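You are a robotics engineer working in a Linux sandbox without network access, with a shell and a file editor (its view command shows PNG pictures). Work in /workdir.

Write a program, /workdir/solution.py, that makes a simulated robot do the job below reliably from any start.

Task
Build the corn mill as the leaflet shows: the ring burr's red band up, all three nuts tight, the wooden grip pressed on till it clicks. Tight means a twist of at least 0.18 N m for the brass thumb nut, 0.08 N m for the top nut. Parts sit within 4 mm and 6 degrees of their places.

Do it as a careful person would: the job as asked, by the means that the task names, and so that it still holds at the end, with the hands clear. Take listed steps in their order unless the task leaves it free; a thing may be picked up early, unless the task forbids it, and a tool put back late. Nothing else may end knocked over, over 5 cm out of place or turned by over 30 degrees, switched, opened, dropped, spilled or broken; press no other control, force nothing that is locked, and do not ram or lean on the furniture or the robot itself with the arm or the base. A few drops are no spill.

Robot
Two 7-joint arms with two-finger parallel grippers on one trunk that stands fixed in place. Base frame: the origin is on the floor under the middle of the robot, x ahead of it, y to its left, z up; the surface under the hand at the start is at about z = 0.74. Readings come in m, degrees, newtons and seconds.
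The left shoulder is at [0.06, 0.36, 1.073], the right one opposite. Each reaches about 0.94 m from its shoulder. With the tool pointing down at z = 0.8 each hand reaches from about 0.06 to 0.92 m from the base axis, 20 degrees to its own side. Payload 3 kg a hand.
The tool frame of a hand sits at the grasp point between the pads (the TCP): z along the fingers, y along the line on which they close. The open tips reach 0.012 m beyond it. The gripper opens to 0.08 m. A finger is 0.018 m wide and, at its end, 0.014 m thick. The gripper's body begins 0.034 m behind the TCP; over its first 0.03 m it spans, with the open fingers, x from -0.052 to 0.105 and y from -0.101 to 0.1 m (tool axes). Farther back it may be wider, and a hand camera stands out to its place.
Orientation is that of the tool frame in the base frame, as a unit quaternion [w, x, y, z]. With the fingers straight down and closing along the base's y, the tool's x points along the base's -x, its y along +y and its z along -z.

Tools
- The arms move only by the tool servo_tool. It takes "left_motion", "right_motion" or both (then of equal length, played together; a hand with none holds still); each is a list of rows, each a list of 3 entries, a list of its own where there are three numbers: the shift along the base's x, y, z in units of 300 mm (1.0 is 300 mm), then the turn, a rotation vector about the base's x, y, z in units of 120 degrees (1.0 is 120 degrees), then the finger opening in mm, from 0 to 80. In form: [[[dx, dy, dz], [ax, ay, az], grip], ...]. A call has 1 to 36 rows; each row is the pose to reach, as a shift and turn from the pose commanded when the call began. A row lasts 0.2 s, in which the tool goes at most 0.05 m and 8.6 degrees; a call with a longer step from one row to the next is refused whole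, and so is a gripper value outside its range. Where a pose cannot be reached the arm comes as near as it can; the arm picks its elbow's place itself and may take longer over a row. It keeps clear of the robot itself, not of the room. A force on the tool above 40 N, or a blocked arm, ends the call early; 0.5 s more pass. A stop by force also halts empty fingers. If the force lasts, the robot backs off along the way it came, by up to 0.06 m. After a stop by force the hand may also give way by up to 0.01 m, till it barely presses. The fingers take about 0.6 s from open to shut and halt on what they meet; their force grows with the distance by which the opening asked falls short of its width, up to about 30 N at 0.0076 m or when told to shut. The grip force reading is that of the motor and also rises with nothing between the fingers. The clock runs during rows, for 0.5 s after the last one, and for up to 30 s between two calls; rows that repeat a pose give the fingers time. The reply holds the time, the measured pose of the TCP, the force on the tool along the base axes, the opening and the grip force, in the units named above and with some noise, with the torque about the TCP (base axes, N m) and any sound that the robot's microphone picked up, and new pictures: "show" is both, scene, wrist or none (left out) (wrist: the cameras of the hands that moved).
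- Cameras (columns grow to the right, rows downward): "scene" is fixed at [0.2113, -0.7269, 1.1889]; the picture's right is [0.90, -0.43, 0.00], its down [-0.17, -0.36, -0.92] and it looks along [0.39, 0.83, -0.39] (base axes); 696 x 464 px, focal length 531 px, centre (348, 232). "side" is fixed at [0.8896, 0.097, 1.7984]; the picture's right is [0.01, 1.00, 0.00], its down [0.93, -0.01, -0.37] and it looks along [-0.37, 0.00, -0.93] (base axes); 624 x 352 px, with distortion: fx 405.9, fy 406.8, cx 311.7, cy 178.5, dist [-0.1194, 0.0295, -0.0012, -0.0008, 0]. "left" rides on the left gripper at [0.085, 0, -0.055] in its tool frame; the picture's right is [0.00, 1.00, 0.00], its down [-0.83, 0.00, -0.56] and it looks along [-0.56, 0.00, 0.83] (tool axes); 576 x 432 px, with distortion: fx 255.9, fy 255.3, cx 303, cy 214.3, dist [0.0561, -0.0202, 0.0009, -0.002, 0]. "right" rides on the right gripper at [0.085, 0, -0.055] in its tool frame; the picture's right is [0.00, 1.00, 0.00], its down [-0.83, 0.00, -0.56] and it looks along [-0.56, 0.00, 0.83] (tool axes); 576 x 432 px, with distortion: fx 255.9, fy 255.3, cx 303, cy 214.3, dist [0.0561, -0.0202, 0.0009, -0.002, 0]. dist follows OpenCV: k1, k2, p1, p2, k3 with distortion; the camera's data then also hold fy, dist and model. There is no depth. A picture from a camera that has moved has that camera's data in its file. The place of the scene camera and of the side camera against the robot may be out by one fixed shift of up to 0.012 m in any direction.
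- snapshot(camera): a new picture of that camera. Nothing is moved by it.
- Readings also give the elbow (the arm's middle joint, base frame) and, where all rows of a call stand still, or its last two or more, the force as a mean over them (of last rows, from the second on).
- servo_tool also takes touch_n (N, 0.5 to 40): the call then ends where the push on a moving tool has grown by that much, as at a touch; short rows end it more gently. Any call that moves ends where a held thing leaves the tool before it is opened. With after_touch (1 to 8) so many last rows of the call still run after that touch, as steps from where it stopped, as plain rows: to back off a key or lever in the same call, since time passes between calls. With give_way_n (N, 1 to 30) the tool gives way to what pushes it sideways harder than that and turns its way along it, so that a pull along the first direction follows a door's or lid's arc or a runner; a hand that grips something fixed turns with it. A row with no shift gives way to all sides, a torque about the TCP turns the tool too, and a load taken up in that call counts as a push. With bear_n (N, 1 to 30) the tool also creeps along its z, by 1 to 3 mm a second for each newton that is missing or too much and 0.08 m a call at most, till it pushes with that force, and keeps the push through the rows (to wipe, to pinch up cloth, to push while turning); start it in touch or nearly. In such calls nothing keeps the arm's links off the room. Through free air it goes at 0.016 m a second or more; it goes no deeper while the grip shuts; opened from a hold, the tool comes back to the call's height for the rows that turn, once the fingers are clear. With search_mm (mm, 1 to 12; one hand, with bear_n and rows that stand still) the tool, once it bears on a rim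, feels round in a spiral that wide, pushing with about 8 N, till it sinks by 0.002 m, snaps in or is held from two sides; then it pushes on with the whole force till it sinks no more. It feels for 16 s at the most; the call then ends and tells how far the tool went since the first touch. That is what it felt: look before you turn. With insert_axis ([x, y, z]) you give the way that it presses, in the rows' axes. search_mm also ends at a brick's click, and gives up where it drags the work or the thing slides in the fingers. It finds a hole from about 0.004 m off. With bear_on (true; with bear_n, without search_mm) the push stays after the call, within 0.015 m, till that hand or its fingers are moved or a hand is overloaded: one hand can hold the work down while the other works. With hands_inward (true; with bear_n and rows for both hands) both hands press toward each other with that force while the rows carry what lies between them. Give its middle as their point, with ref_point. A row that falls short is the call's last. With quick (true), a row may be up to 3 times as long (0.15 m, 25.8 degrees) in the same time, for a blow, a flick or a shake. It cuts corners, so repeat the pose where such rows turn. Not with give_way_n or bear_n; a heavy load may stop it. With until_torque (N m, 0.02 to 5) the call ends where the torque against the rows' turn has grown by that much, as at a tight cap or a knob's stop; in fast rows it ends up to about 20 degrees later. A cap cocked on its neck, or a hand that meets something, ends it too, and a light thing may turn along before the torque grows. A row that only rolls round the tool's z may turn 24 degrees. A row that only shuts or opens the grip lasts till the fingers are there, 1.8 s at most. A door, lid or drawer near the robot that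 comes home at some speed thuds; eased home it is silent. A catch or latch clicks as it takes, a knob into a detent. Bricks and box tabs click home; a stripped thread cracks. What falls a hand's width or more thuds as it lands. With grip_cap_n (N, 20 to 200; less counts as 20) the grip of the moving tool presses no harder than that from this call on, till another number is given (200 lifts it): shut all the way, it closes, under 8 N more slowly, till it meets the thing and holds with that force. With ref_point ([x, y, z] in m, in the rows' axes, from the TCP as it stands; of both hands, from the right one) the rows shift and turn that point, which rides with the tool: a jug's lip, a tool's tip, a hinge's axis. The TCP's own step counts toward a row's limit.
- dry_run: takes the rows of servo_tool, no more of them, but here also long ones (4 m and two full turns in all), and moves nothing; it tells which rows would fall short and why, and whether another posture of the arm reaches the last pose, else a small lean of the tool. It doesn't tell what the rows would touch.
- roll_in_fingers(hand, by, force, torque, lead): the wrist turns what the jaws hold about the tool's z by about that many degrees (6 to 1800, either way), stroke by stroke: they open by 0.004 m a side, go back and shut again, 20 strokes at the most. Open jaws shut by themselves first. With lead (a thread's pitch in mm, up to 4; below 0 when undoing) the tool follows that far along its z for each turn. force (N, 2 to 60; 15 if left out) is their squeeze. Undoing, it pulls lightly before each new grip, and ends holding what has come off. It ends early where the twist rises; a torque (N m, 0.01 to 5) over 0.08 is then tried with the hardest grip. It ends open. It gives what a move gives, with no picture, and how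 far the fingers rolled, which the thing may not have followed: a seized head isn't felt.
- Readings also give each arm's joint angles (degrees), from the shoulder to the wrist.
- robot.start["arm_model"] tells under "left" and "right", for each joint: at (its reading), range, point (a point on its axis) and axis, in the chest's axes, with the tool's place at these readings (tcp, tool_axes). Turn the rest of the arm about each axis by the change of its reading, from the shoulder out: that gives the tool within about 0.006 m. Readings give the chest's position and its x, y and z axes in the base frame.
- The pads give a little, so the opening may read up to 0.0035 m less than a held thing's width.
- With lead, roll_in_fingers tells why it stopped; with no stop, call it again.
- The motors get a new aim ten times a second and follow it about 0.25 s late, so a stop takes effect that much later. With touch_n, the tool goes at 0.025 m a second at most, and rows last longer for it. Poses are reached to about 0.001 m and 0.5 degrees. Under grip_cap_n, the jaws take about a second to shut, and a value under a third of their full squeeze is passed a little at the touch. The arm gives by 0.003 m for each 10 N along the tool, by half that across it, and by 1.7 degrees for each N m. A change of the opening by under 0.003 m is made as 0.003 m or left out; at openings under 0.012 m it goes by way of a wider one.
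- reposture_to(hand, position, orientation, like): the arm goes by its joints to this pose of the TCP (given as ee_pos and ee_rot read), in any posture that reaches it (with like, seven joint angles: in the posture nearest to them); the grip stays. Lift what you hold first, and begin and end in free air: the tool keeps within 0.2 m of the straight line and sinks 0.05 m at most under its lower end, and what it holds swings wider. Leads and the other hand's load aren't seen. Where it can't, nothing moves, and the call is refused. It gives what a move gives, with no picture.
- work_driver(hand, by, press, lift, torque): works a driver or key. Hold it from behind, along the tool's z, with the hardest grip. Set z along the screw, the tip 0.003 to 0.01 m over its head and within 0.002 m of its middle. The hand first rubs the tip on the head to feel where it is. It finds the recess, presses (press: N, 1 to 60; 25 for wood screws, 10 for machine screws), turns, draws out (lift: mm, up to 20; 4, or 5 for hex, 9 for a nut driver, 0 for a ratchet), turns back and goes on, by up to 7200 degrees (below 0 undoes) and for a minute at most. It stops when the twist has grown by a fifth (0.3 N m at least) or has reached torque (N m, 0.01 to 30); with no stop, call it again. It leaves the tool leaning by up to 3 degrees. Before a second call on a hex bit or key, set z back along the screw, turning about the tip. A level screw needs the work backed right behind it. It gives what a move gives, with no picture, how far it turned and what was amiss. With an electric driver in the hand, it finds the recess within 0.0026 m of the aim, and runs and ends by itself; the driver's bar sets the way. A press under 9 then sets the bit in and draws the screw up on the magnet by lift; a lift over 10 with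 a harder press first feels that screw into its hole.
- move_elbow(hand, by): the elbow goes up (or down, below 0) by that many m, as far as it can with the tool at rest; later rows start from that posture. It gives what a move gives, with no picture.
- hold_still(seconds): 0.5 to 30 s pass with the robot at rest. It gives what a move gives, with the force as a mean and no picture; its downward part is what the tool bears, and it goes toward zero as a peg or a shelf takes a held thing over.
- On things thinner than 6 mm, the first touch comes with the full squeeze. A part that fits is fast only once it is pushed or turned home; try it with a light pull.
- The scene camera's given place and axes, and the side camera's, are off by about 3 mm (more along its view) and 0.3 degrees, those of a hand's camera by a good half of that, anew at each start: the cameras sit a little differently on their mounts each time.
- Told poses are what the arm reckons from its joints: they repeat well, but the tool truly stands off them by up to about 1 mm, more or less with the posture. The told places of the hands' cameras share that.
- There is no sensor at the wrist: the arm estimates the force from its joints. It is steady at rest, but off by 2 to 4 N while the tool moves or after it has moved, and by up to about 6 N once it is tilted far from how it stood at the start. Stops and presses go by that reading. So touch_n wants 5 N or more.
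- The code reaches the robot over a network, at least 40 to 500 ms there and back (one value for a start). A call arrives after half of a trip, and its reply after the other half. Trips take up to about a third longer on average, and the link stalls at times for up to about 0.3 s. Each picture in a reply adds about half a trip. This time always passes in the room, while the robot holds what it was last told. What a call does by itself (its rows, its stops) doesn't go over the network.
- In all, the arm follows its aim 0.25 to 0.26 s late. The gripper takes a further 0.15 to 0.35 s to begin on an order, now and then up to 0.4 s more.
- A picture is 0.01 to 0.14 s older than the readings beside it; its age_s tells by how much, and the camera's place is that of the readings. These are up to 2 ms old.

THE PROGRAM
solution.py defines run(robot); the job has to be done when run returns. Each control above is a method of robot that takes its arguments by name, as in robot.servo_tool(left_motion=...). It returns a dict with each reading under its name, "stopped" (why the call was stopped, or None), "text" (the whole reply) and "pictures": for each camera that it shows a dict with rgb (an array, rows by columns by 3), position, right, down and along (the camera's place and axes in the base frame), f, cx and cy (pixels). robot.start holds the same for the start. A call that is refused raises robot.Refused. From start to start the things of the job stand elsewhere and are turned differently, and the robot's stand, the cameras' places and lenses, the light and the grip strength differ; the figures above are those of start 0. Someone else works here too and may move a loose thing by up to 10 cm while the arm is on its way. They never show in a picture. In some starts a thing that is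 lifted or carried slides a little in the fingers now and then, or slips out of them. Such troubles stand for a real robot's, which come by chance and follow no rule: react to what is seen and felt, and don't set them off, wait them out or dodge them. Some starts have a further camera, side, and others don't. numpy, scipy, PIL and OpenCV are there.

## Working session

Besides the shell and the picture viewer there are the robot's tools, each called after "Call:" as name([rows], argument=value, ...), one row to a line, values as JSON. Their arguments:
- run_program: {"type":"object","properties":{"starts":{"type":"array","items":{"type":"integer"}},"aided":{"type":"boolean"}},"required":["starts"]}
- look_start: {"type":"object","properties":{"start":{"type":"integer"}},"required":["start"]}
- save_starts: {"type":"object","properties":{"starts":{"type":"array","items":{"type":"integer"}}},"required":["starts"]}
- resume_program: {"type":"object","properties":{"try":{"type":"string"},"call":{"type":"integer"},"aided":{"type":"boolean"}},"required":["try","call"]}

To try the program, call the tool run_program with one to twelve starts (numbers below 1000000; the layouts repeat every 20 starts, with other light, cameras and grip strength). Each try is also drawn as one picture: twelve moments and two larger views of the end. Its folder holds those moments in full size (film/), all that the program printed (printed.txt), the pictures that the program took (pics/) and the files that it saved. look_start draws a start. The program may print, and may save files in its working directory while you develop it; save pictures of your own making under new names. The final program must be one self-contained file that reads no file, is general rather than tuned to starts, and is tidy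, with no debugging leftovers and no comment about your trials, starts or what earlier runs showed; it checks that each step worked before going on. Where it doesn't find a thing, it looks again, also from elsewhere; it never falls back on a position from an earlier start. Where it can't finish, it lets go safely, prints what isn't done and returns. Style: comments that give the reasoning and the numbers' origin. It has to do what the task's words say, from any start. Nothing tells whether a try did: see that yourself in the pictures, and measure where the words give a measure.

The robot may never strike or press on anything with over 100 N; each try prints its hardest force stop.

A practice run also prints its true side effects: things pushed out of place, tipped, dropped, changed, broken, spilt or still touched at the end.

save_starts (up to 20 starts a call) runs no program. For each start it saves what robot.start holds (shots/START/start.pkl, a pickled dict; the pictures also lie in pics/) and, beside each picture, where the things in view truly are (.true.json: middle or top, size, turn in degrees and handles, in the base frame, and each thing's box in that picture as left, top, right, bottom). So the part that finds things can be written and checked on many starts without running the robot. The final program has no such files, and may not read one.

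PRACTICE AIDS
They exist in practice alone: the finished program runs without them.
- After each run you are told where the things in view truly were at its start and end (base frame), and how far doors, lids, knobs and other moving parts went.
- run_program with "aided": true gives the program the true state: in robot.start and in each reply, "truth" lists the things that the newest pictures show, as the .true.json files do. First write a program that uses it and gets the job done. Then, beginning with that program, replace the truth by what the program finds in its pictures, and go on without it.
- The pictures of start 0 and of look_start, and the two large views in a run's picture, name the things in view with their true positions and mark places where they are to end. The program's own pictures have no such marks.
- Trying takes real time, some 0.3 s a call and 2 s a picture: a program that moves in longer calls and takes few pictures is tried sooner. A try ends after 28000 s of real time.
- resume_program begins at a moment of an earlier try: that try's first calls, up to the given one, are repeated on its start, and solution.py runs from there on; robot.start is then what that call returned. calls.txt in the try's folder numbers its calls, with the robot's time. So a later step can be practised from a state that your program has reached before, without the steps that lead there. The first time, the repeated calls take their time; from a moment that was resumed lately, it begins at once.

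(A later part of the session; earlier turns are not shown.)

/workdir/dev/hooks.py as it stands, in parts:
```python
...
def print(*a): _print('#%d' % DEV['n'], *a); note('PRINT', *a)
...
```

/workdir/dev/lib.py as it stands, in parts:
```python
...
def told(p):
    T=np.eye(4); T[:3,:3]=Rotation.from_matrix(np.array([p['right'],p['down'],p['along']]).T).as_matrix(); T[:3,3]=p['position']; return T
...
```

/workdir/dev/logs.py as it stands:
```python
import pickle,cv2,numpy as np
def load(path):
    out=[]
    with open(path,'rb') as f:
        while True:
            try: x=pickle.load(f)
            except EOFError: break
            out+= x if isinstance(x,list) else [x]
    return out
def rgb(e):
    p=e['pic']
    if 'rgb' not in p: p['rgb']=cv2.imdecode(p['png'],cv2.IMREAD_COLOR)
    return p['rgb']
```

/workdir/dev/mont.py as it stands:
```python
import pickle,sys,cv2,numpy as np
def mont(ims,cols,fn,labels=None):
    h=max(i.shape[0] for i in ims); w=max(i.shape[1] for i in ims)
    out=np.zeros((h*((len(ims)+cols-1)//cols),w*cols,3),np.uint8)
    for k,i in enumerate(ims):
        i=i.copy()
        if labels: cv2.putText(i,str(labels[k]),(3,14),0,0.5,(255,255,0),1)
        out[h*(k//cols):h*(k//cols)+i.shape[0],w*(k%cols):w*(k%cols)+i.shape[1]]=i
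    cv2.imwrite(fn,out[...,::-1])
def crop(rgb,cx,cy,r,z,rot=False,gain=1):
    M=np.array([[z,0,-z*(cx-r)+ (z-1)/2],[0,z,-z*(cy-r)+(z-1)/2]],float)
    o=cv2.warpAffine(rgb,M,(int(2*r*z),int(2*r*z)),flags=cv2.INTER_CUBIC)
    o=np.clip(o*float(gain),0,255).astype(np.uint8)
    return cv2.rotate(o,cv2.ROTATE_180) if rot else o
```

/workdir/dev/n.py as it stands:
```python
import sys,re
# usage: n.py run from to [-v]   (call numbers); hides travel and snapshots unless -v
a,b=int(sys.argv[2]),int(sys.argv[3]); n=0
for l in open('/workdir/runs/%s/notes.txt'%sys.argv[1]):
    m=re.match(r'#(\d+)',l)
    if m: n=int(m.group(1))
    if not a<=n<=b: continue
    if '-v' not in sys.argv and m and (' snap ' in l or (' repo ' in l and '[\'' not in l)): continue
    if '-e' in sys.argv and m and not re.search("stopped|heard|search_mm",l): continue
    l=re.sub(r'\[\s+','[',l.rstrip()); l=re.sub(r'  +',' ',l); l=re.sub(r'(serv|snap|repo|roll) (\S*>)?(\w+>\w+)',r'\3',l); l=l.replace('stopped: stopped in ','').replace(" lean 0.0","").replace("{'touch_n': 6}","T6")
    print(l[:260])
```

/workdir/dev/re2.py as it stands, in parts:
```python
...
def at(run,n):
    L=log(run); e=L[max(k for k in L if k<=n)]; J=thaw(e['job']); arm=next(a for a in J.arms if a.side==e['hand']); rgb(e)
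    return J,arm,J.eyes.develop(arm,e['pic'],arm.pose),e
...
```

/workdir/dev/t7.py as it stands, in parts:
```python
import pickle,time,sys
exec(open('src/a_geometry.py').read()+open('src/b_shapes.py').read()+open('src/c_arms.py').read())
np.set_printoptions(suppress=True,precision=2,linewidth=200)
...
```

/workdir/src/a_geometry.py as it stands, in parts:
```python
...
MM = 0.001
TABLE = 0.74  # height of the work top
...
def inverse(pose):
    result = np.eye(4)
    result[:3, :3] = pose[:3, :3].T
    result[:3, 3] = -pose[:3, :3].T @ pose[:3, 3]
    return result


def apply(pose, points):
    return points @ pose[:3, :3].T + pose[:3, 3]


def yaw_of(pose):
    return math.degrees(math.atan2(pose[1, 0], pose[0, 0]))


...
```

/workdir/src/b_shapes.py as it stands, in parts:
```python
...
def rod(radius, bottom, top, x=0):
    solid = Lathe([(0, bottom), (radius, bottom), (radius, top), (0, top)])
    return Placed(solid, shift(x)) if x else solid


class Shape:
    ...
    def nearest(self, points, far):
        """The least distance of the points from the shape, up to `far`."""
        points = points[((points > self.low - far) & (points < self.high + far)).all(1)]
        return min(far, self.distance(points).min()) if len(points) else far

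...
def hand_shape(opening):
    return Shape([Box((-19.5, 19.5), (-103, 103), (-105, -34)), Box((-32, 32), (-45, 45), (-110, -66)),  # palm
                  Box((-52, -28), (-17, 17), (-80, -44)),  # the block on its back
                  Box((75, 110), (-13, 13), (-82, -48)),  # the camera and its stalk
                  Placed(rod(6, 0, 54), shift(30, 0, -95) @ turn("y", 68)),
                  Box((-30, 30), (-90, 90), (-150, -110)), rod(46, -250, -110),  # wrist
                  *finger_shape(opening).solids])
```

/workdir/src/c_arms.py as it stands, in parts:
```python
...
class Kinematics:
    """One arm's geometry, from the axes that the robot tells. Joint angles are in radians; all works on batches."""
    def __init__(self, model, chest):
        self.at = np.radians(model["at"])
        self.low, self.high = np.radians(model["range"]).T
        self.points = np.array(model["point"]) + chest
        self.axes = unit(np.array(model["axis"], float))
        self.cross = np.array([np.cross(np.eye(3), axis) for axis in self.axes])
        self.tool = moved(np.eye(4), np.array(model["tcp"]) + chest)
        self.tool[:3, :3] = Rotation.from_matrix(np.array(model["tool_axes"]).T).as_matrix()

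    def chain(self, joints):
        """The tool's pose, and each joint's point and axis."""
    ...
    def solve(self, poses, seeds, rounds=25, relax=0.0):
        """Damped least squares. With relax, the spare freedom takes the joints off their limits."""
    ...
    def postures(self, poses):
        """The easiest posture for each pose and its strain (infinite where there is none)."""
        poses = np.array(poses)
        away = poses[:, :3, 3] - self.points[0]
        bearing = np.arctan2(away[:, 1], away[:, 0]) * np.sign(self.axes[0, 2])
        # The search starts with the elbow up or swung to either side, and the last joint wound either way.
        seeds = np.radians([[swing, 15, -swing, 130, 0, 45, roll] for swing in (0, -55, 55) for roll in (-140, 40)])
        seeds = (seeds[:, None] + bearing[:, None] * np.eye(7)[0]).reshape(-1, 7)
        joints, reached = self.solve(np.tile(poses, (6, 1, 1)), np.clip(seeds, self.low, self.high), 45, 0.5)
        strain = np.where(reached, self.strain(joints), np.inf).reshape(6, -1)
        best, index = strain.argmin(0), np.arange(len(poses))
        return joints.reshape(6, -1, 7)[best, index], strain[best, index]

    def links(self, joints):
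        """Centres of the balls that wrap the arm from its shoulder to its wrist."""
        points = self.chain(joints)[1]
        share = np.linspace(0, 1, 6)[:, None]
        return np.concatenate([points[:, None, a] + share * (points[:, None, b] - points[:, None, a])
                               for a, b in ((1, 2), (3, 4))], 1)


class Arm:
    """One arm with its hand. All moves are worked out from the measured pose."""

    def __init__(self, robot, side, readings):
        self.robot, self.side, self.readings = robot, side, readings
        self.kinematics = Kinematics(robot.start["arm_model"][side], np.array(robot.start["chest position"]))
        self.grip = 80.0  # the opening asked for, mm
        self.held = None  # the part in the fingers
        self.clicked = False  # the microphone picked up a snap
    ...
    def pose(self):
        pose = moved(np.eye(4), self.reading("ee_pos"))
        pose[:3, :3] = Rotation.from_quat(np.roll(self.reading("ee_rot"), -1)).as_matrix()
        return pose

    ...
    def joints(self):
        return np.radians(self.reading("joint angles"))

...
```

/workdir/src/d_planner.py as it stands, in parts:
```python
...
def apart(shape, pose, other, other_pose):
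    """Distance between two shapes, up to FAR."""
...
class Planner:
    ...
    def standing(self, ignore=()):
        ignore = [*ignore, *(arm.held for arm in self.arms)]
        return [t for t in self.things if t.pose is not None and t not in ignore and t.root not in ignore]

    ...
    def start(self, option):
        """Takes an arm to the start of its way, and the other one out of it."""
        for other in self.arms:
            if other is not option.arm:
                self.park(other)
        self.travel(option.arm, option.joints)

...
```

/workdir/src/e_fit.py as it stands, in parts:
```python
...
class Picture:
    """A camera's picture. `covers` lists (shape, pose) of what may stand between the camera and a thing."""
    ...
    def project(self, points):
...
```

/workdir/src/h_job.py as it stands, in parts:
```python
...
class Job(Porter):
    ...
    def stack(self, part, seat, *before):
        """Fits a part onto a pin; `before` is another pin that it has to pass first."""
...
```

```bash
cd /workdir && python - <<'E'
import pickle,numpy as np
np.set_printoptions(suppress=True,precision=4)
s=pickle.load(open('shots/0/start.pkl','rb'))
m=s['arm_model']['left']
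for k,v in m.items(): print(k); print(np.array(v))
E
cat dev/lib.py; ls runs/022_start303/film; grep -h -o "the [a-z ]* leant on[^']*" runs/*/notes.txt | sort | uniq -c
```

```text
at
[  4.65  -2.78   2.67 126.54   0.16  56.26   7.24]
range
[[-164.  164.]
 [ -99.   99.]
 [-164.  164.]
 [   6.  174.]
 [-164.  164.]
 [ -33.  179.]
 [-209.  119.]]
point
[[0.06   0.36   0.    ]
 [0.06   0.36   0.    ]
 [0.0447 0.3612 0.3156]
 [0.1265 0.3507 0.3196]
 [0.4886 0.3045 0.1748]
 [0.4886 0.3045 0.1748]
 [0.5759 0.2934 0.0678]]
axis
[[ 0.      0.     -1.    ]
 [ 0.0811  0.9967  0.    ]
 [ 0.0483 -0.0039 -0.9988]
 [ 0.1274  0.9918  0.0023]
 [-0.8247  0.1047  0.5557]
 [ 0.1259  0.992  -0.0001]
 [ 0.0003  0.0001  1.    ]]
slides
[False False False False False False False]
tcp
[ 0.5759  0.2934 -0.0322]
tool_axes
[[-1.     -0.0002  0.0003]
 [-0.0002  1.     -0.0001]
 [-0.0003 -0.0001 -1.    ]]
import sys,glob,types,pickle,os
sys.path.insert(0,'/workdir/dev')
_m=types.ModuleType('sol'); sys.modules['sol']=_m
for _f in sorted(glob.glob('/workdir/src/*.py')):
    exec(compile(open(_f).read(),_f,'exec'),_m.__dict__)
globals().update({k:v for k,v in _m.__dict__.items() if not k.startswith('__')})
SOL=_m
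from logs import load,rgb
from mont import mont,crop
np.set_printoptions(suppress=True,precision=2,linewidth=200)
SHAPES = {'mill body': BODY, 'meal drawer': DRAWER, 'spindle': SPINDLE, 'cone burr': CONE, 'ring burr': RING, 'copper hopper': HOPPER, 'bridge': BRIDGE,
          'brass thumb nut': THUMB_NUT, 'spacer': SPACER, 'crank': CRANK, 'top nut': TOP_NUT, 'wooden grip': GRIP, 'peg block': PEG_BLOCK, 'mill leaflet': LEAFLET}
OFFSET = {'mill body': shift(0, 22.5), 'meal drawer': shift(0, -33), 'crank': shift(-38), 'mill leaflet': shift(0, -96.5)}
def true_pose(t):
    return moved(turn('z', t['yaw']), [*t['centre'][:2], t['foot_top_z'][0]]) @ OFFSET.get(t['name'], np.eye(4))
STARTS=[101,103,111,124,135,147,157,169,178,199]
NOMINAL=np.eye(4); NOMINAL[:3,:3]=np.array([[0,1,0],[-0.827,0,-0.5623],[-0.5623,0,0.827]]).T; NOMINAL[:3,:3]=Rotation.from_matrix(NOMINAL[:3,:3]).as_matrix(); NOMINAL[:3,3]=[0.085,0,-0.055]
def told(p):
    T=np.eye(4); T[:3,:3]=Rotation.from_matrix(np.array([p['right'],p['down'],p['along']]).T).as_matrix(); T[:3,3]=p['position']; return T
def pic(e,mount=None,held=True):
    rgb(e); p=e['pic']
    if e['hand'] not in('left','right'): return Picture(p,told(p))
    cov=[(finger_shape(round(e['w'])),e['pose'])]
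    if held and e['held']: cov.append((SHAPES[e['held']],e['pose']@e['in_hand']))
    return Picture(p,e['pose']@(NOMINAL if mount is None else mount),cov)
def overlay(P,items,z=3,box=None,gain=1.0):
    """items: (shape,pose,covers)"""
    os_=[(Outline(P,s,T,c,4),T) for s,T,c in items]
    if box is None:
        px=np.vstack([o.draw(T)[0] for o,T in os_ if len(o)]); c=(px.min(0)+px.max(0))/2; r=(px.max(0)-px.min(0)).max()/2+6
    else: c,r=np.array(box[:2]),box[2]
    if z>40: z=z/(2*r)
    im=crop(np.clip(P.rgb*gain,0,255).astype(np.uint8),c[0],c[1],r,z)
    for o,T in os_:
        if not len(o): continue
        px,n=o.draw(T); off,cl=o.find(T,2)
        for p,a,b in zip(px,off,cl):
            q=((p-(c-r))*z+(z-1)/2)
            cv2.circle(im,tuple(np.rint(q*16).astype(int)),18,(0,255,0) if b>0.4 and abs(a)<0.7 else (255,0,255),-1,cv2.LINE_AA,4)
    return im
00_0s.png
01_52s.png
02_90s.png
03_137s.png
04_202s.png
05_287s.png
06_446s.png
07_667s.png
08_914s.png
09_1085s.png
10_1269s.png
11_1466s.png
      1 the left forearm leant on something, up to 11 N
      1 the left forearm leant on something, up to 12 N
      1 the left forearm leant on something, up to 14 N
      1 the left forearm leant on something, up to 18 N
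      1 the left forearm leant on something, up to 19 N
      1 the left forearm leant on something, up to 20 N
      1 the left forearm leant on something, up to 30 N
      1 the left forearm leant on something, up to 37 N
      1 the left forearm leant on something, up to 40 N
      1 the left forearm leant on something, up to 42 N
      1 the left forearm leant on something, up to 43 N
      1 the left forearm leant on something, up to 45 N
      2 the left forearm leant on something, up to 46 N
      1 the left forearm leant on something, up to 5 N
      1 the left forearm leant on something, up to 8 N
      1 the right wrist leant on something, up to 18 N
      1 the right wrist leant on something, up to 20 N
```

View /workdir/runs/022_start303/film/04_202s.png

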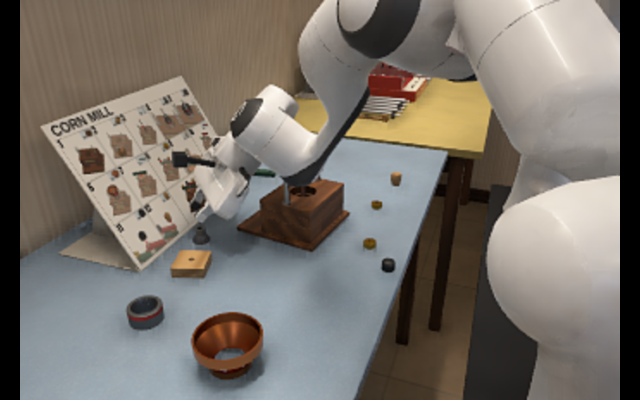

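```bash
cd /workdir/dev && cat > t13.py <<'E'
from re2 import *
J,arm,P,e=at('022_start303',111)
K=arm.kinematics
tool,pts,ax=K.chain(arm.joints)
print(np.degrees(arm.joints)); print(tool[0]); print(pts[0]*1000); print(ax[0])
for t in J.things:
    if t.pose is not None: print(t.name,t.pose[:3,3]*1000,round(yaw_of(t.pose)))
balls=K.links(arm.joints)[0]
for t in J.planner.standing():
    print(t.name, round(t.shape.nearest(apply(inverse(t.pose),balls),0.3)*1000))
E
python t13.py
```

```text
[ 52.   52.9 -21.6  83.4 -35.1  46.7 -70.8]
[[ 0.52  0.71  0.47  0.71]
 [ 0.53 -0.71  0.47  0.01]
 [ 0.67  0.   -0.74  0.83]
 [ 0.    0.    0.    1.  ]]
[[  60.    360.2  1073.  ]
 [  60.    360.2  1073.  ]
 [ 215.21  161.57 1263.6 ]
 [ 267.57  143.84 1202.5 ]
 [ 565.84  -15.58 1002.67]
 [ 565.84  -15.58 1002.67]
 [ 660.39  -38.77  904.08]]
[[ 0.    0.   -1.  ]
 [ 0.79  0.62 -0.  ]
 [-0.49  0.63 -0.6 ]
 [ 0.6   0.75  0.29]
 [-0.69  0.29  0.67]
 [ 0.73  0.27  0.63]
 [-0.47 -0.47  0.74]]
leaflet [756.56 -61.03 740.  ] -88
wall [995.   0. 740.] 0
mill body [ 529.22 -118.29  740.14] 83
post [ 521.89 -181.87  825.14] 83
post [536.55 -54.71 825.14] 83
drawer [ 586.56 -125.06  754.14] 83
peg block [666.84 102.02 740.  ] 18
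spindle [ 529.24 -118.3   790.14] 83
hopper [482.81 282.2  740.  ] 0
bridge [ 784.18 -330.02  740.  ] 12
crank [ 649.68 -492.84  740.  ] 119
thumb nut [ 406.71 -256.86  740.  ] 0
thumb nut [376.5  -85.55 740.  ] 0
grip [ 394.33 -404.77  740.  ] 0
ring burr [655.64 247.25 740.  ] 0
cone burr [708.19   8.36 740.  ] -135
spacer [ 559.95 -319.64  740.  ] -60
top nut [325.22 -25.63 740.  ] 0
leaflet 282
wall 300
mill body 180
post 197
post 111
drawer 226
peg block 268
spindle 127
hopper 300
bridge 300
crank 300
thumb nut 300
thumb nut 300
grip 300
ring burr 300
cone burr 269
spacer 300
top nut 300
```

```bash
cd /workdir/dev && cat > t14.py <<'E'
from lib import *
ims=[]
for st in (0,1,2,3,4,5,6,7,8,9):
    s=pickle.load(open('/workdir/shots/%d/start.pkl'%st,'rb'))
    print(st,list(s['pictures']),[ (k,np.round(p['position'],2)) for k,p in s['pictures'].items() if k in('scene','side')])
print(np.array(s['arm_model']['right']['axis']))
print(np.array(s['arm_model']['right']['range']))
ims=[]
for st in (0,1,2,3,4,5):
    s=pickle.load(open('/workdir/shots/%d/start.pkl'%st,'rb'))
    for k in ('scene','side'):
        if k in s['pictures']: ims.append(cv2.resize(s['pictures'][k]['rgb'],(520,340)))
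while len(ims)%3: ims.append(ims[0]*0)
cv2.imwrite('/workdir/v/a.png',np.vstack([np.hstack(ims[i:i+3]) for i in range(0,len(ims),3)])[...,::-1])
E
python t14.py
```

```text
0 ['scene', 'right', 'left', 'side'] [('scene', array([ 0.21, -0.73,  1.19])), ('side', array([0.89, 0.1 , 1.8 ]))]
1 ['scene', 'right', 'left', 'side'] [('scene', array([ 0.21, -0.73,  1.07])), ('side', array([0.04, 0.01, 1.75]))]
2 ['scene', 'right', 'left', 'side'] [('scene', array([0.3 , 0.83, 1.18])), ('side', array([0.6, 0. , 1.8]))]
3 ['scene', 'right', 'left', 'side'] [('scene', array([ 0.28, -0.94,  1.13])), ('side', array([ 0.61, -0.15,  1.84]))]
4 ['scene', 'right', 'left', 'side'] [('scene', array([ 0.02, -1.07,  1.35])), ('side', array([0.13, 0.26, 2.24]))]
5 ['scene', 'right', 'left', 'side'] [('scene', array([ 0.35, -0.73,  1.27])), ('side', array([0.07, 0.09, 1.79]))]
6 ['scene', 'right', 'left', 'side'] [('scene', array([ 0.21, -0.85,  1.24])), ('side', array([ 0.37, -0.08,  1.84]))]
7 ['scene', 'right', 'left', 'side'] [('scene', array([ 0.24, -0.84,  1.31])), ('side', array([0.06, 0.01, 1.83]))]
8 ['scene', 'right', 'left', 'side'] [('scene', array([-0.  , -0.79,  1.06])), ('side', array([0.1 , 0.04, 1.78]))]
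9 ['scene', 'right', 'left', 'side'] [('scene', array([ 0.18, -0.82,  1.23])), ('side', array([0.51, 0.15, 1.84]))]
[[ 0.    0.    1.  ]
 [-0.11  0.99  0.  ]
 [-0.38 -0.04  0.92]
 [-0.22  0.97 -0.05]
 [ 0.82  0.16 -0.56]
 [-0.19  0.98  0.  ]
 [-0.    0.   -1.  ]]
[[-164.  164.]
 [ -99.   99.]
 [-164.  164.]
 [   6.  174.]
 [-164.  164.]
 [ -33.  179.]
 [-209.  119.]]
```

View /workdir/v/a.png

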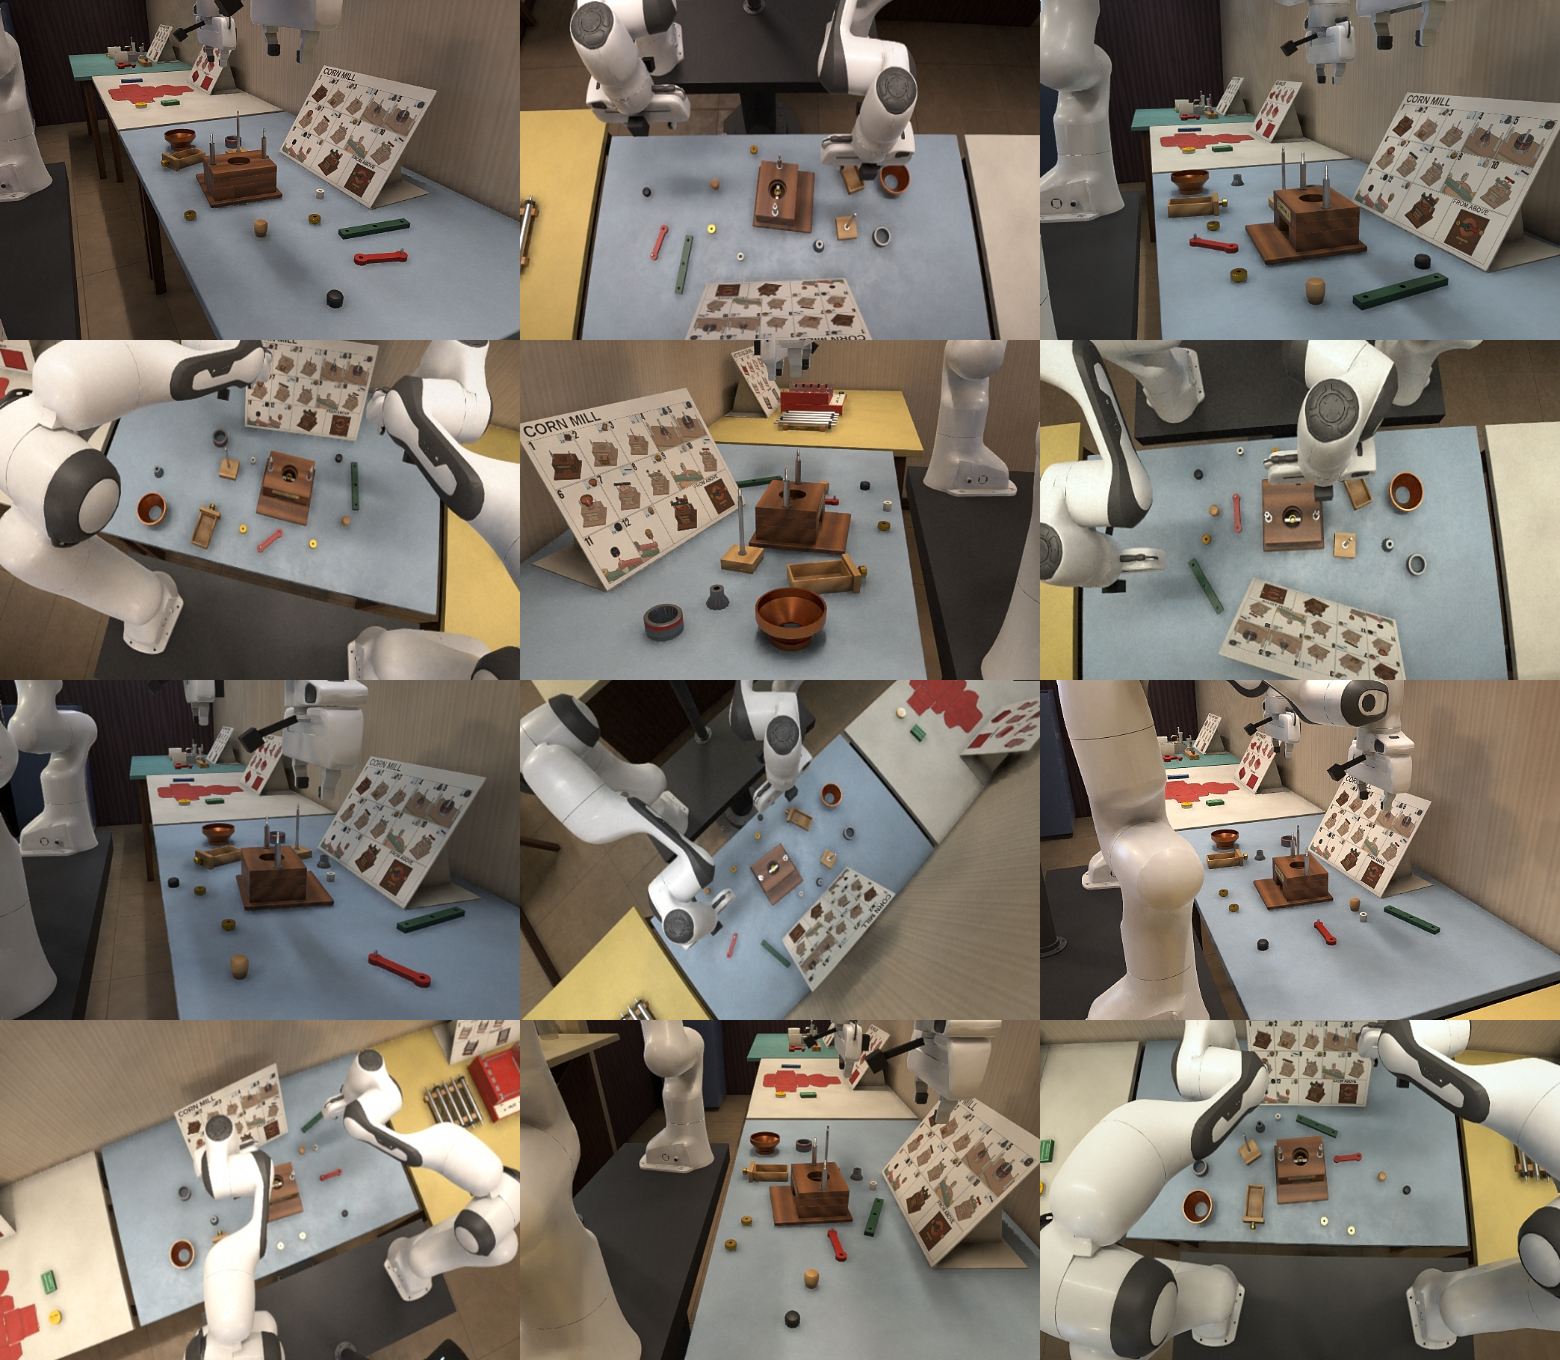

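```bash
cd /workdir && python - <<'E'
import re
p='src/c_arms.py'; s=open(p).read()
old=s[s.index("    def links(self, joints):"):s.index("class Arm:")]
new='''    def links(self, joints):
        """Centres of the balls that wrap the arm from its shoulder to its last joint.

        The elbow is 0.22 m wide, and the forearm passes the wrist on its inner side, standing out by 0.13 m.
        """
        tool, points, axes = self.chain(joints)
        shoulder, upper, elbow, wrist, flange = (points[:, joint] for joint in (1, 2, 3, 4, 6))
        ahead, inward = self.mirror * axes[:, 4], self.mirror * axes[:, 5]
        corners = np.stack([shoulder, upper, elbow - 0.055 * axes[:, 3], elbow + 0.055 * axes[:, 3],
                            wrist - 0.31 * ahead, wrist, wrist - 0.2 * ahead + 0.03 * inward, wrist + 0.075 * inward,
                            wrist, flange - 0.107 * tool[:, :3, 2]], 1)
        return np.concatenate(np.linspace(corners[:, :-1], corners[:, 1:], 7, endpoint=False), 1)


'''
s=s.replace(old,new)
s=s.replace("""        self.cross = np.array([np.cross""","""        self.mirror = np.sign(self.axes[0, 2])  # the left arm is the right one's mirror image
        self.cross = np.array([np.cross""")
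s=s.replace("* np.sign(self.axes[0, 2])\n        # The search","* self.mirror\n        # The search")
open(p,'w').write(s)
p='src/b_shapes.py'; s=open(p).read()
s=s.replace("rod(46, -250, -110)","rod(46, -290, -110)")
open(p,'w').write(s)
E
cd dev && cat > t13.py <<'E'
from re2 import *
for n,zs in ((111,(86,72)),(119,(80,)),(133,(34.8,))):
    J,arm,P,e=at('022_start303',n)
    K=arm.kinematics; K.mirror=np.sign(K.axes[0,2])
    for z in zs:
        pose=arm.pose.copy(); pose[2,3]=TABLE+z*MM
        q=K.solve(pose[None],arm.joints[None])[0]
        balls=K.links(q)[0]
        print(n,z,[(t.name, round(t.shape.nearest(apply(inverse(t.pose),balls),0.3)*1000),round(apart(hand_shape(36),pose,t.shape,t.pose)*1000)) for t in J.planner.standing() if t.shape.nearest(apply(inverse(t.pose),balls),0.3)<0.12])
# overlay on start pictures
ims=[]
for st in (1,2,4,5):
    s=pickle.load(open('/workdir/shots/%d/start.pkl'%st,'rb')); p=s['pictures']['side']; P=Picture(p,told(p)); im=cv2.resize(p['rgb'],None,fx=1.3,fy=1.3); ov=im.copy()
    for side in('left','right'):
        K=Kinematics(s['arm_model'][side],np.array(s['chest position']))
        for b in K.links(np.radians(s[side+'_joint angles']))[0]:
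            d=(b-P.eye)@P.pose[:3,2]
            if d>0.15:
                px=P.project(b[None])[0]*1.3
                if abs(px).max()<1500: cv2.circle(ov,tuple(px.astype(int)),int(1.3*p['f']*0.06/d),(255,0,0),1)
    ims.append(cv2.resize(ov,(810,500)))
cv2.imwrite('/workdir/v/a.png',np.vstack([np.hstack(ims[i:i+2]) for i in (0,2)])[...,::-1])
E
python t13.py
```

```text
111 86 [('post', 58, 40), ('spindle', 84, 40)]
111 72 [('mill body', 113, 38), ('post', 47, 40), ('spindle', 83, 39)]
119 80 [('mill body', 110, 36), ('post', 48, 32), ('spindle', 73, 22)]
133 34.8 [('mill body', 100, 18), ('post', 59, 33), ('spindle', 74, 6)]
```

View /workdir/v/a.png

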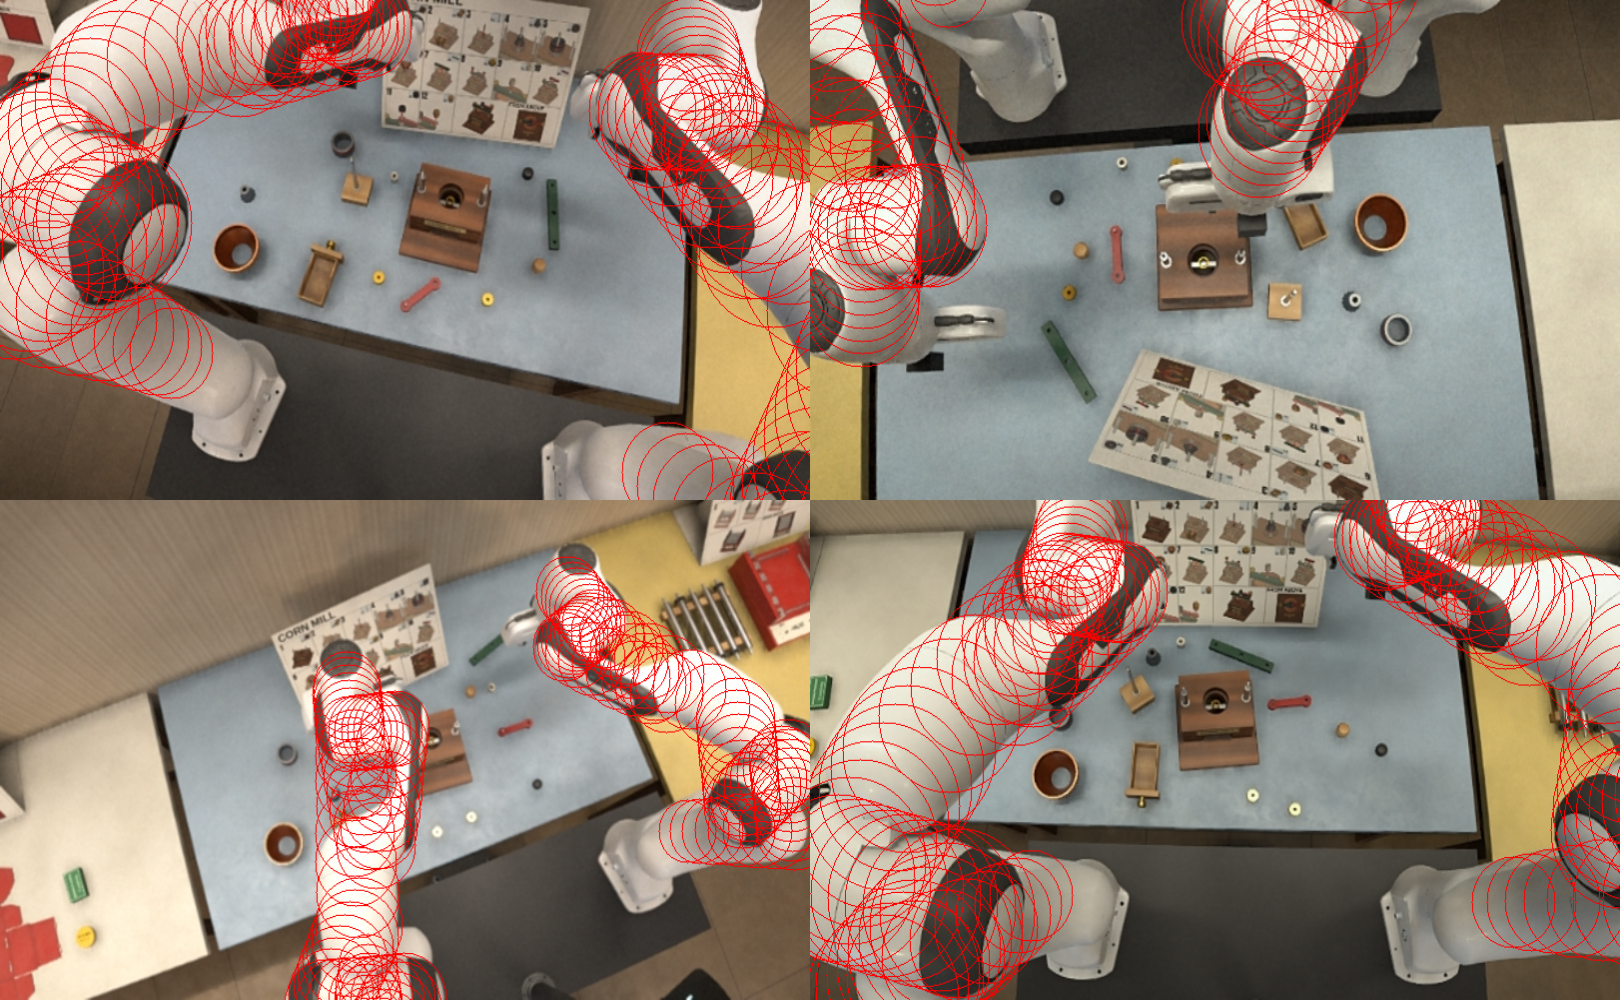

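```bash
cd /workdir && python dev/n.py 022_start302 425 450 -v | sed -e "s/\['hardest.*//" | cut -c1-220 | head -50; echo; python dev/n.py 022_start306 410 425 -v | sed -e "s/\['hardest.*//" | cut -c1-220 | head -40
```

```text
#425 t1030 stack>set_grip l p[31.2 -0.6 183.6] yaw -0 lean 1 F[0.7 2.7 0.6] w23.5 ['stops so far: 1, the hardest at 40 N']
#426 t1031 stack>retreat l p[31.5 -0.3 228.9] yaw -0 lean 0 F[1.7 -1.9 -1.6] w23.5 ['stops so far: 1, the hardest at 40 N']
#428 t1032 check_seat>look l p[31.5 -0.4 228.6] yaw -0 lean 0 F[1.4 -2.2 -1.0] w23.5 ['taken']
 measure_mill mill body [427.1 -9.3 739.5] yaw -92.0 ERR[-1.4 -0.4 -0.5] dyaw -0.0 sup (1.2s)
 measure_pin spindle [0.0 -0.0 50.0] yaw -0.0 lean 0.1 ERR[-1.6 -0.1 -0.5] dyaw 5.0 trueyaw -127.0 sup 0.58/30 (0.1s)
 measure_rise crank [-0.3 -0.3 171.6] yaw -0.1 lean 2.9 ERR[-2.4 0.3 2.1]!! dyaw -0.1 trueyaw -92.0 sup 0.51/196 0.44/194 0.19/219 0.13/234 (0.5s)
==== STEP 15 put the top nut on at call 428 cpu 151
 PLAN top nut left hold 0 cost 0.1
#429 t1039 surround>set_grip l p[32.1 -0.3 228.7] yaw -0 lean 0 F[1.3 -2.1 -1.0] w39.3 ['stops so far: 1, the hardest at 40 N']
#430 t1041 travel>reposture l p[167.5 -43.9 216.0] yaw 1 lean 0 F[0.7 -0.3 0.1] w39.3 q[52 20 8 109 -4 51 -29] ['stops so far: 1, the hardest at 40 N']
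REFUSED reposture_to left stack>fetch>take>pinch>surround>start>travel>reposture it found no way there; nothing moved
#431 t1042 travel>reposture l p[228.5 -81.3 151.8] yaw 1 lean 0 F[0.2 -2.2 -0.9] w39.3 q[57 31 9 102 -6 47 -22] ['stops so far: 1, the hardest at 40 N']
REFUSED reposture_to left stack>fetch>take>pinch>surround>start>travel>reposture it found no way there; nothing moved
#432 t1043 travel>reposture l p[256.0 -105.5 117.0] yaw 2 lean 0 F[0.6 0.0 0.3] w39.3 q[60 37 9 99 -8 45 -18] ['stops so far: 1, the hardest at 40 N']
REFUSED reposture_to left stack>fetch>take>pinch>surround>start>travel>reposture it found no way there; nothing moved
PRINT Trouble: the left arm can't go there.
#433 t1048 serv recover l p[255.3 -105.7 214.6] yaw 2 lean 0 F[1.2 -0.1 -1.7] w39.3 {'touch_n': 15} ['stops so far: 1, the hardest at 40 N']
 PLAN top nut left hold 0 cost 2.1
#434 t1052 surround>set_grip l p[255.3 -105.8 214.8] yaw 2 lean 0 F[1.2 -0.2 -1.6] w39.3 ['stops so far: 1, the hardest at 40 N']
REFUSED reposture_to left stack>fetch>take>pinch>surround>start>travel>reposture it found no way there; nothing moved
REFUSED reposture_to left stack>fetch>take>pinch>surround>start>travel>reposture it found no way there; nothing moved
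#435 t1053 travel>reposture l p[264.5 -111.0 181.2] yaw 6 lean 0 F[1.8 -1.9 0.2] w39.3 q[60 32 10 96 -7 53 -14] ['stops so far: 1, the hardest at 40 N']
REFUSED reposture_to left stack>fetch>take>pinch>surround>start>travel>reposture it found no way there; nothing moved
PRINT Trouble: the left arm can't go there.
#436 t1055 serv recover l p[264.1 -111.6 216.1] yaw 6 lean 0 F[1.6 -0.4 -3.0] w39.3 {'touch_n': 15} ['stops so far: 1, the hardest at 40 N']
 PLAN top nut left hold 0 cost 4.1
#437 t1059 surround>set_grip l p[264.2 -111.6 216.0] yaw 6 lean 0 F[1.7 -0.3 -3.1] w39.3 ['stops so far: 1, the hardest at 40 N']
REFUSED reposture_to left stack>fetch>take>pinch>surround>start>travel>reposture it found no way there; nothing moved
REFUSED reposture_to left stack>fetch>take>pinch>surround>start>travel>reposture it found no way there; nothing moved
REFUSED reposture_to left stack>fetch>take>pinch>surround>start>travel>reposture it found no way there; nothing moved
PRINT Trouble: the left arm can't go there.
 PLAN top nut right hold 0 cost 5.5
#438 t1065 surround>set_grip r p[694.7 -102.7 410.2] yaw 47 lean 0 F[1.8 -2.0 -3.2] w39.1 ['stops so far: 1, the hardest at 40 N']
#439 t1067 travel>reposture l p[-309.7 177.7 345.4] yaw 71 lean 3 F[1.6 0.9 -0.7] w39.3 q[7 2 1 114 -3 64 -12] ['stops so far: 1, the hardest at 40 N']
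#440 t1070 travel>reposture l p[-704.3 -152.2 410.6] yaw 137 lean 0 F[2.3 0.7 -0.5] w39.3 q[-52 -26 -2 133 -1 73 -9] ['stops so far: 1, the hardest at 40 N']
#441 t1073 travel>reposture r p[553.6 116.7 247.1] yaw -145 lean 39 F[-0.3 -4.7 -1.6] w39.1 q[2 -6 -25 145 -74 27 -84] ['stops so far: 1, the hardest at 40 N']
#442 t1075 travel>reposture r p[278.4 -133.2 79.4] yaw 47 lean 0 F[1.3 0.7 -2.4] w39.1 q[57 12 -47 156 -149 -18 -154] ['stops so far: 1, the hardest at 40 N']
#444 t1076 surround>look r p[278.3 -133.1 79.6] yaw 47 lean 0 F[1.5 0.6 -2.3] w39.1 ['taken']
 confirm top nut [280.9 -133.7 0.5] yaw 47.0 ERR[0.4 0.7 0.0] trueyaw 64.0 sup 0.72/100 (0.4s)
 confirm grip [228.8 -34.0 0.5] yaw 92.0 ERR[-0.1 0.1 0.0] sup 0.72/113 (0.1s)
#445 t1079 surround>advance r p[282.0 -133.7 46.9] yaw 47 lean 0 F[-1.2 -1.3 -1.6] w39.1 T6 ['stops so far: 1, the hardest at 40 N']
#447 t1080 surround>look r p[281.8 -133.6 47.3] yaw 47 lean 0 F[-1.6 -1.4 -1.8] w39.1 ['taken']
 confirm top nut [281.4 -133.7 0.5] yaw 47.0 ERR[0.9 0.7 0.0] trueyaw 64.0 sup 0.68/120 (0.7s)
 confirm grip [229.2 -33.6 0.5] yaw 92.0 ERR[0.2 0.5 0.0] sup 0.72/130 (0.1s)
#448 t1083 surround>advance r p[281.3 -133.8 19.5] yaw 47 lean 0 F[-1.2 -1.2 0.7] w39.1 T6 ['stops so far: 1, the hardest at 40 N']
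#449 t1084 pinch>surround r p[281.2 -133.8 19.8] yaw 47 lean 0 F[-1.4 -1.3 0.6] w39.1 ['stops so far: 1, the hardest at 40 N']
#450 t1085 pinch>set_grip r p[281.2 -133.8 19.8] yaw 47 lean 0 F[-1.0 -1.2 0.6] w24.6 ['stops so far: 1, the hardest at 40 N']

#410 t1062 travel>reposture r p[319.6 30.6 420.2] yaw 25 lean 9 F[1.1 -0.1 0.9] w23.4 q[-55 -41 41 135 31 72 34] ['stops so far: 2, the hardest at 40 N']
#411 t1064 travel>reposture r p[631.2 -176.1 410.2] yaw 41 lean 0 F[1.4 -0.2 3.6] w23.4 q[-52 -26 -2 133 -1 73 -9] ['stops so far: 2, the hardest at 40 N']
#412 t1067 travel>reposture l p[-346.2 148.1 397.9] yaw 73 lean 0 F[0.3 0.3 1.6] w38.7 q[6 -10 1 120 0 70 -6] ['stops so far: 2, the hardest at 40 N']
#413 t1070 travel>reposture l p[-8.2 127.5 271.3] yaw 42 lean 1 F[1.2 -1.6 1.0] w38.7 q[36 20 4 101 -3 59 -4] ['stops so far: 2, the hardest at 40 N']
REFUSED reposture_to left stack>fetch>take>pinch>surround>start>travel>reposture it found no way there; nothing moved
#414 t1071 travel>reposture l p[146.8 17.4 181.1] yaw 26 lean 1 F[1.1 -0.2 1.4] w38.7 q[50 34 5 92 -5 54 -2] ['stops so far: 2, the hardest at 40 N']
REFUSED reposture_to left stack>fetch>take>pinch>surround>start>travel>reposture it found no way there; nothing moved
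#415 t1073 travel>reposture l p[207.1 -59.5 131.8] yaw 19 lean 1 F[-0.8 -0.6 0.6] w38.7 q[58 42 6 87 -6 52 -2] ['stops so far: 2, the hardest at 40 N']
REFUSED reposture_to left stack>fetch>take>pinch>surround>start>travel>reposture it found no way there; nothing moved
PRINT Trouble: the left arm can't go there.
#416 t1078 serv recover l p[208.2 -60.2 215.0] yaw 19 lean 0 F[-0.0 -0.3 -0.4] w38.7 {'touch_n': 15} ['stops so far: 2, the hardest at 40 N']
 PLAN top nut left hold 0 cost 2.1
#417 t1082 surround>set_grip l p[208.2 -60.1 215.0] yaw 19 lean 0 F[0.1 -0.2 -0.4] w38.7 ['stops so far: 2, the hardest at 40 N']
REFUSED reposture_to left stack>fetch>take>pinch>surround>start>travel>reposture it found no way there; nothing moved
#418 t1084 travel>reposture l p[236.0 -102.7 148.2] yaw 23 lean 0 F[0.3 -0.2 0.7] w38.7 q[61 42 7 84 -6 54 6] ['stops so far: 2, the hardest at 40 N']
REFUSED reposture_to left stack>fetch>take>pinch>surround>start>travel>reposture it found no way there; nothing moved
REFUSED reposture_to left stack>fetch>take>pinch>surround>start>travel>reposture it found no way there; nothing moved
PRINT Trouble: the left arm can't go there.
#419 t1088 serv recover l p[235.8 -102.8 215.2] yaw 23 lean 0 F[1.0 -1.1 0.7] w38.7 {'touch_n': 15} ['stops so far: 2, the hardest at 40 N']
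 PLAN top nut left hold 0 cost 4.1
#420 t1092 surround>set_grip l p[235.6 -102.9 214.7] yaw 23 lean 0 F[1.0 -0.9 1.0] w38.7 ['stops so far: 2, the hardest at 40 N']
REFUSED reposture_to left stack>fetch>take>pinch>surround>start>travel>reposture it found no way there; nothing moved
REFUSED reposture_to left stack>fetch>take>pinch>surround>start>travel>reposture it found no way there; nothing moved
#421 t1094 travel>reposture l p[243.8 -114.7 180.8] yaw 24 lean 0 F[1.0 -0.5 0.8] w38.7 q[62 41 7 81 -5 59 8] ['stops so far: 2, the hardest at 40 N']
REFUSED reposture_to left stack>fetch>take>pinch>surround>start>travel>reposture it found no way there; nothing moved
PRINT Trouble: the left arm can't go there.
#422 t1097 serv recover l p[243.0 -114.3 214.2] yaw 24 lean 0 F[-0.0 -0.7 -0.4] w38.7 {'touch_n': 15} ['stops so far: 2, the hardest at 40 N']
 PLAN top nut right hold 0 cost 5.1
#423 t1102 surround>set_grip r p[630.6 -175.9 409.7] yaw 41 lean 0 F[-0.0 -0.2 2.5] w38.4 ['stops so far: 2, the hardest at 40 N']
#424 t1104 travel>reposture l p[-336.6 232.9 356.8] yaw 77 lean 2 F[-0.0 -0.3 1.8] w38.7 q[7 6 0 107 -2 67 -1] ['stops so far: 2, the hardest at 40 N']
#425 t1107 travel>reposture l p[-766.0 -84.9 410.3] yaw 131 lean 0 F[0.1 -0.4 0.9] w38.7 q[-52 -26 -2 133 -1 72 -9] ['stops so far: 2, the hardest at 40 N']
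```

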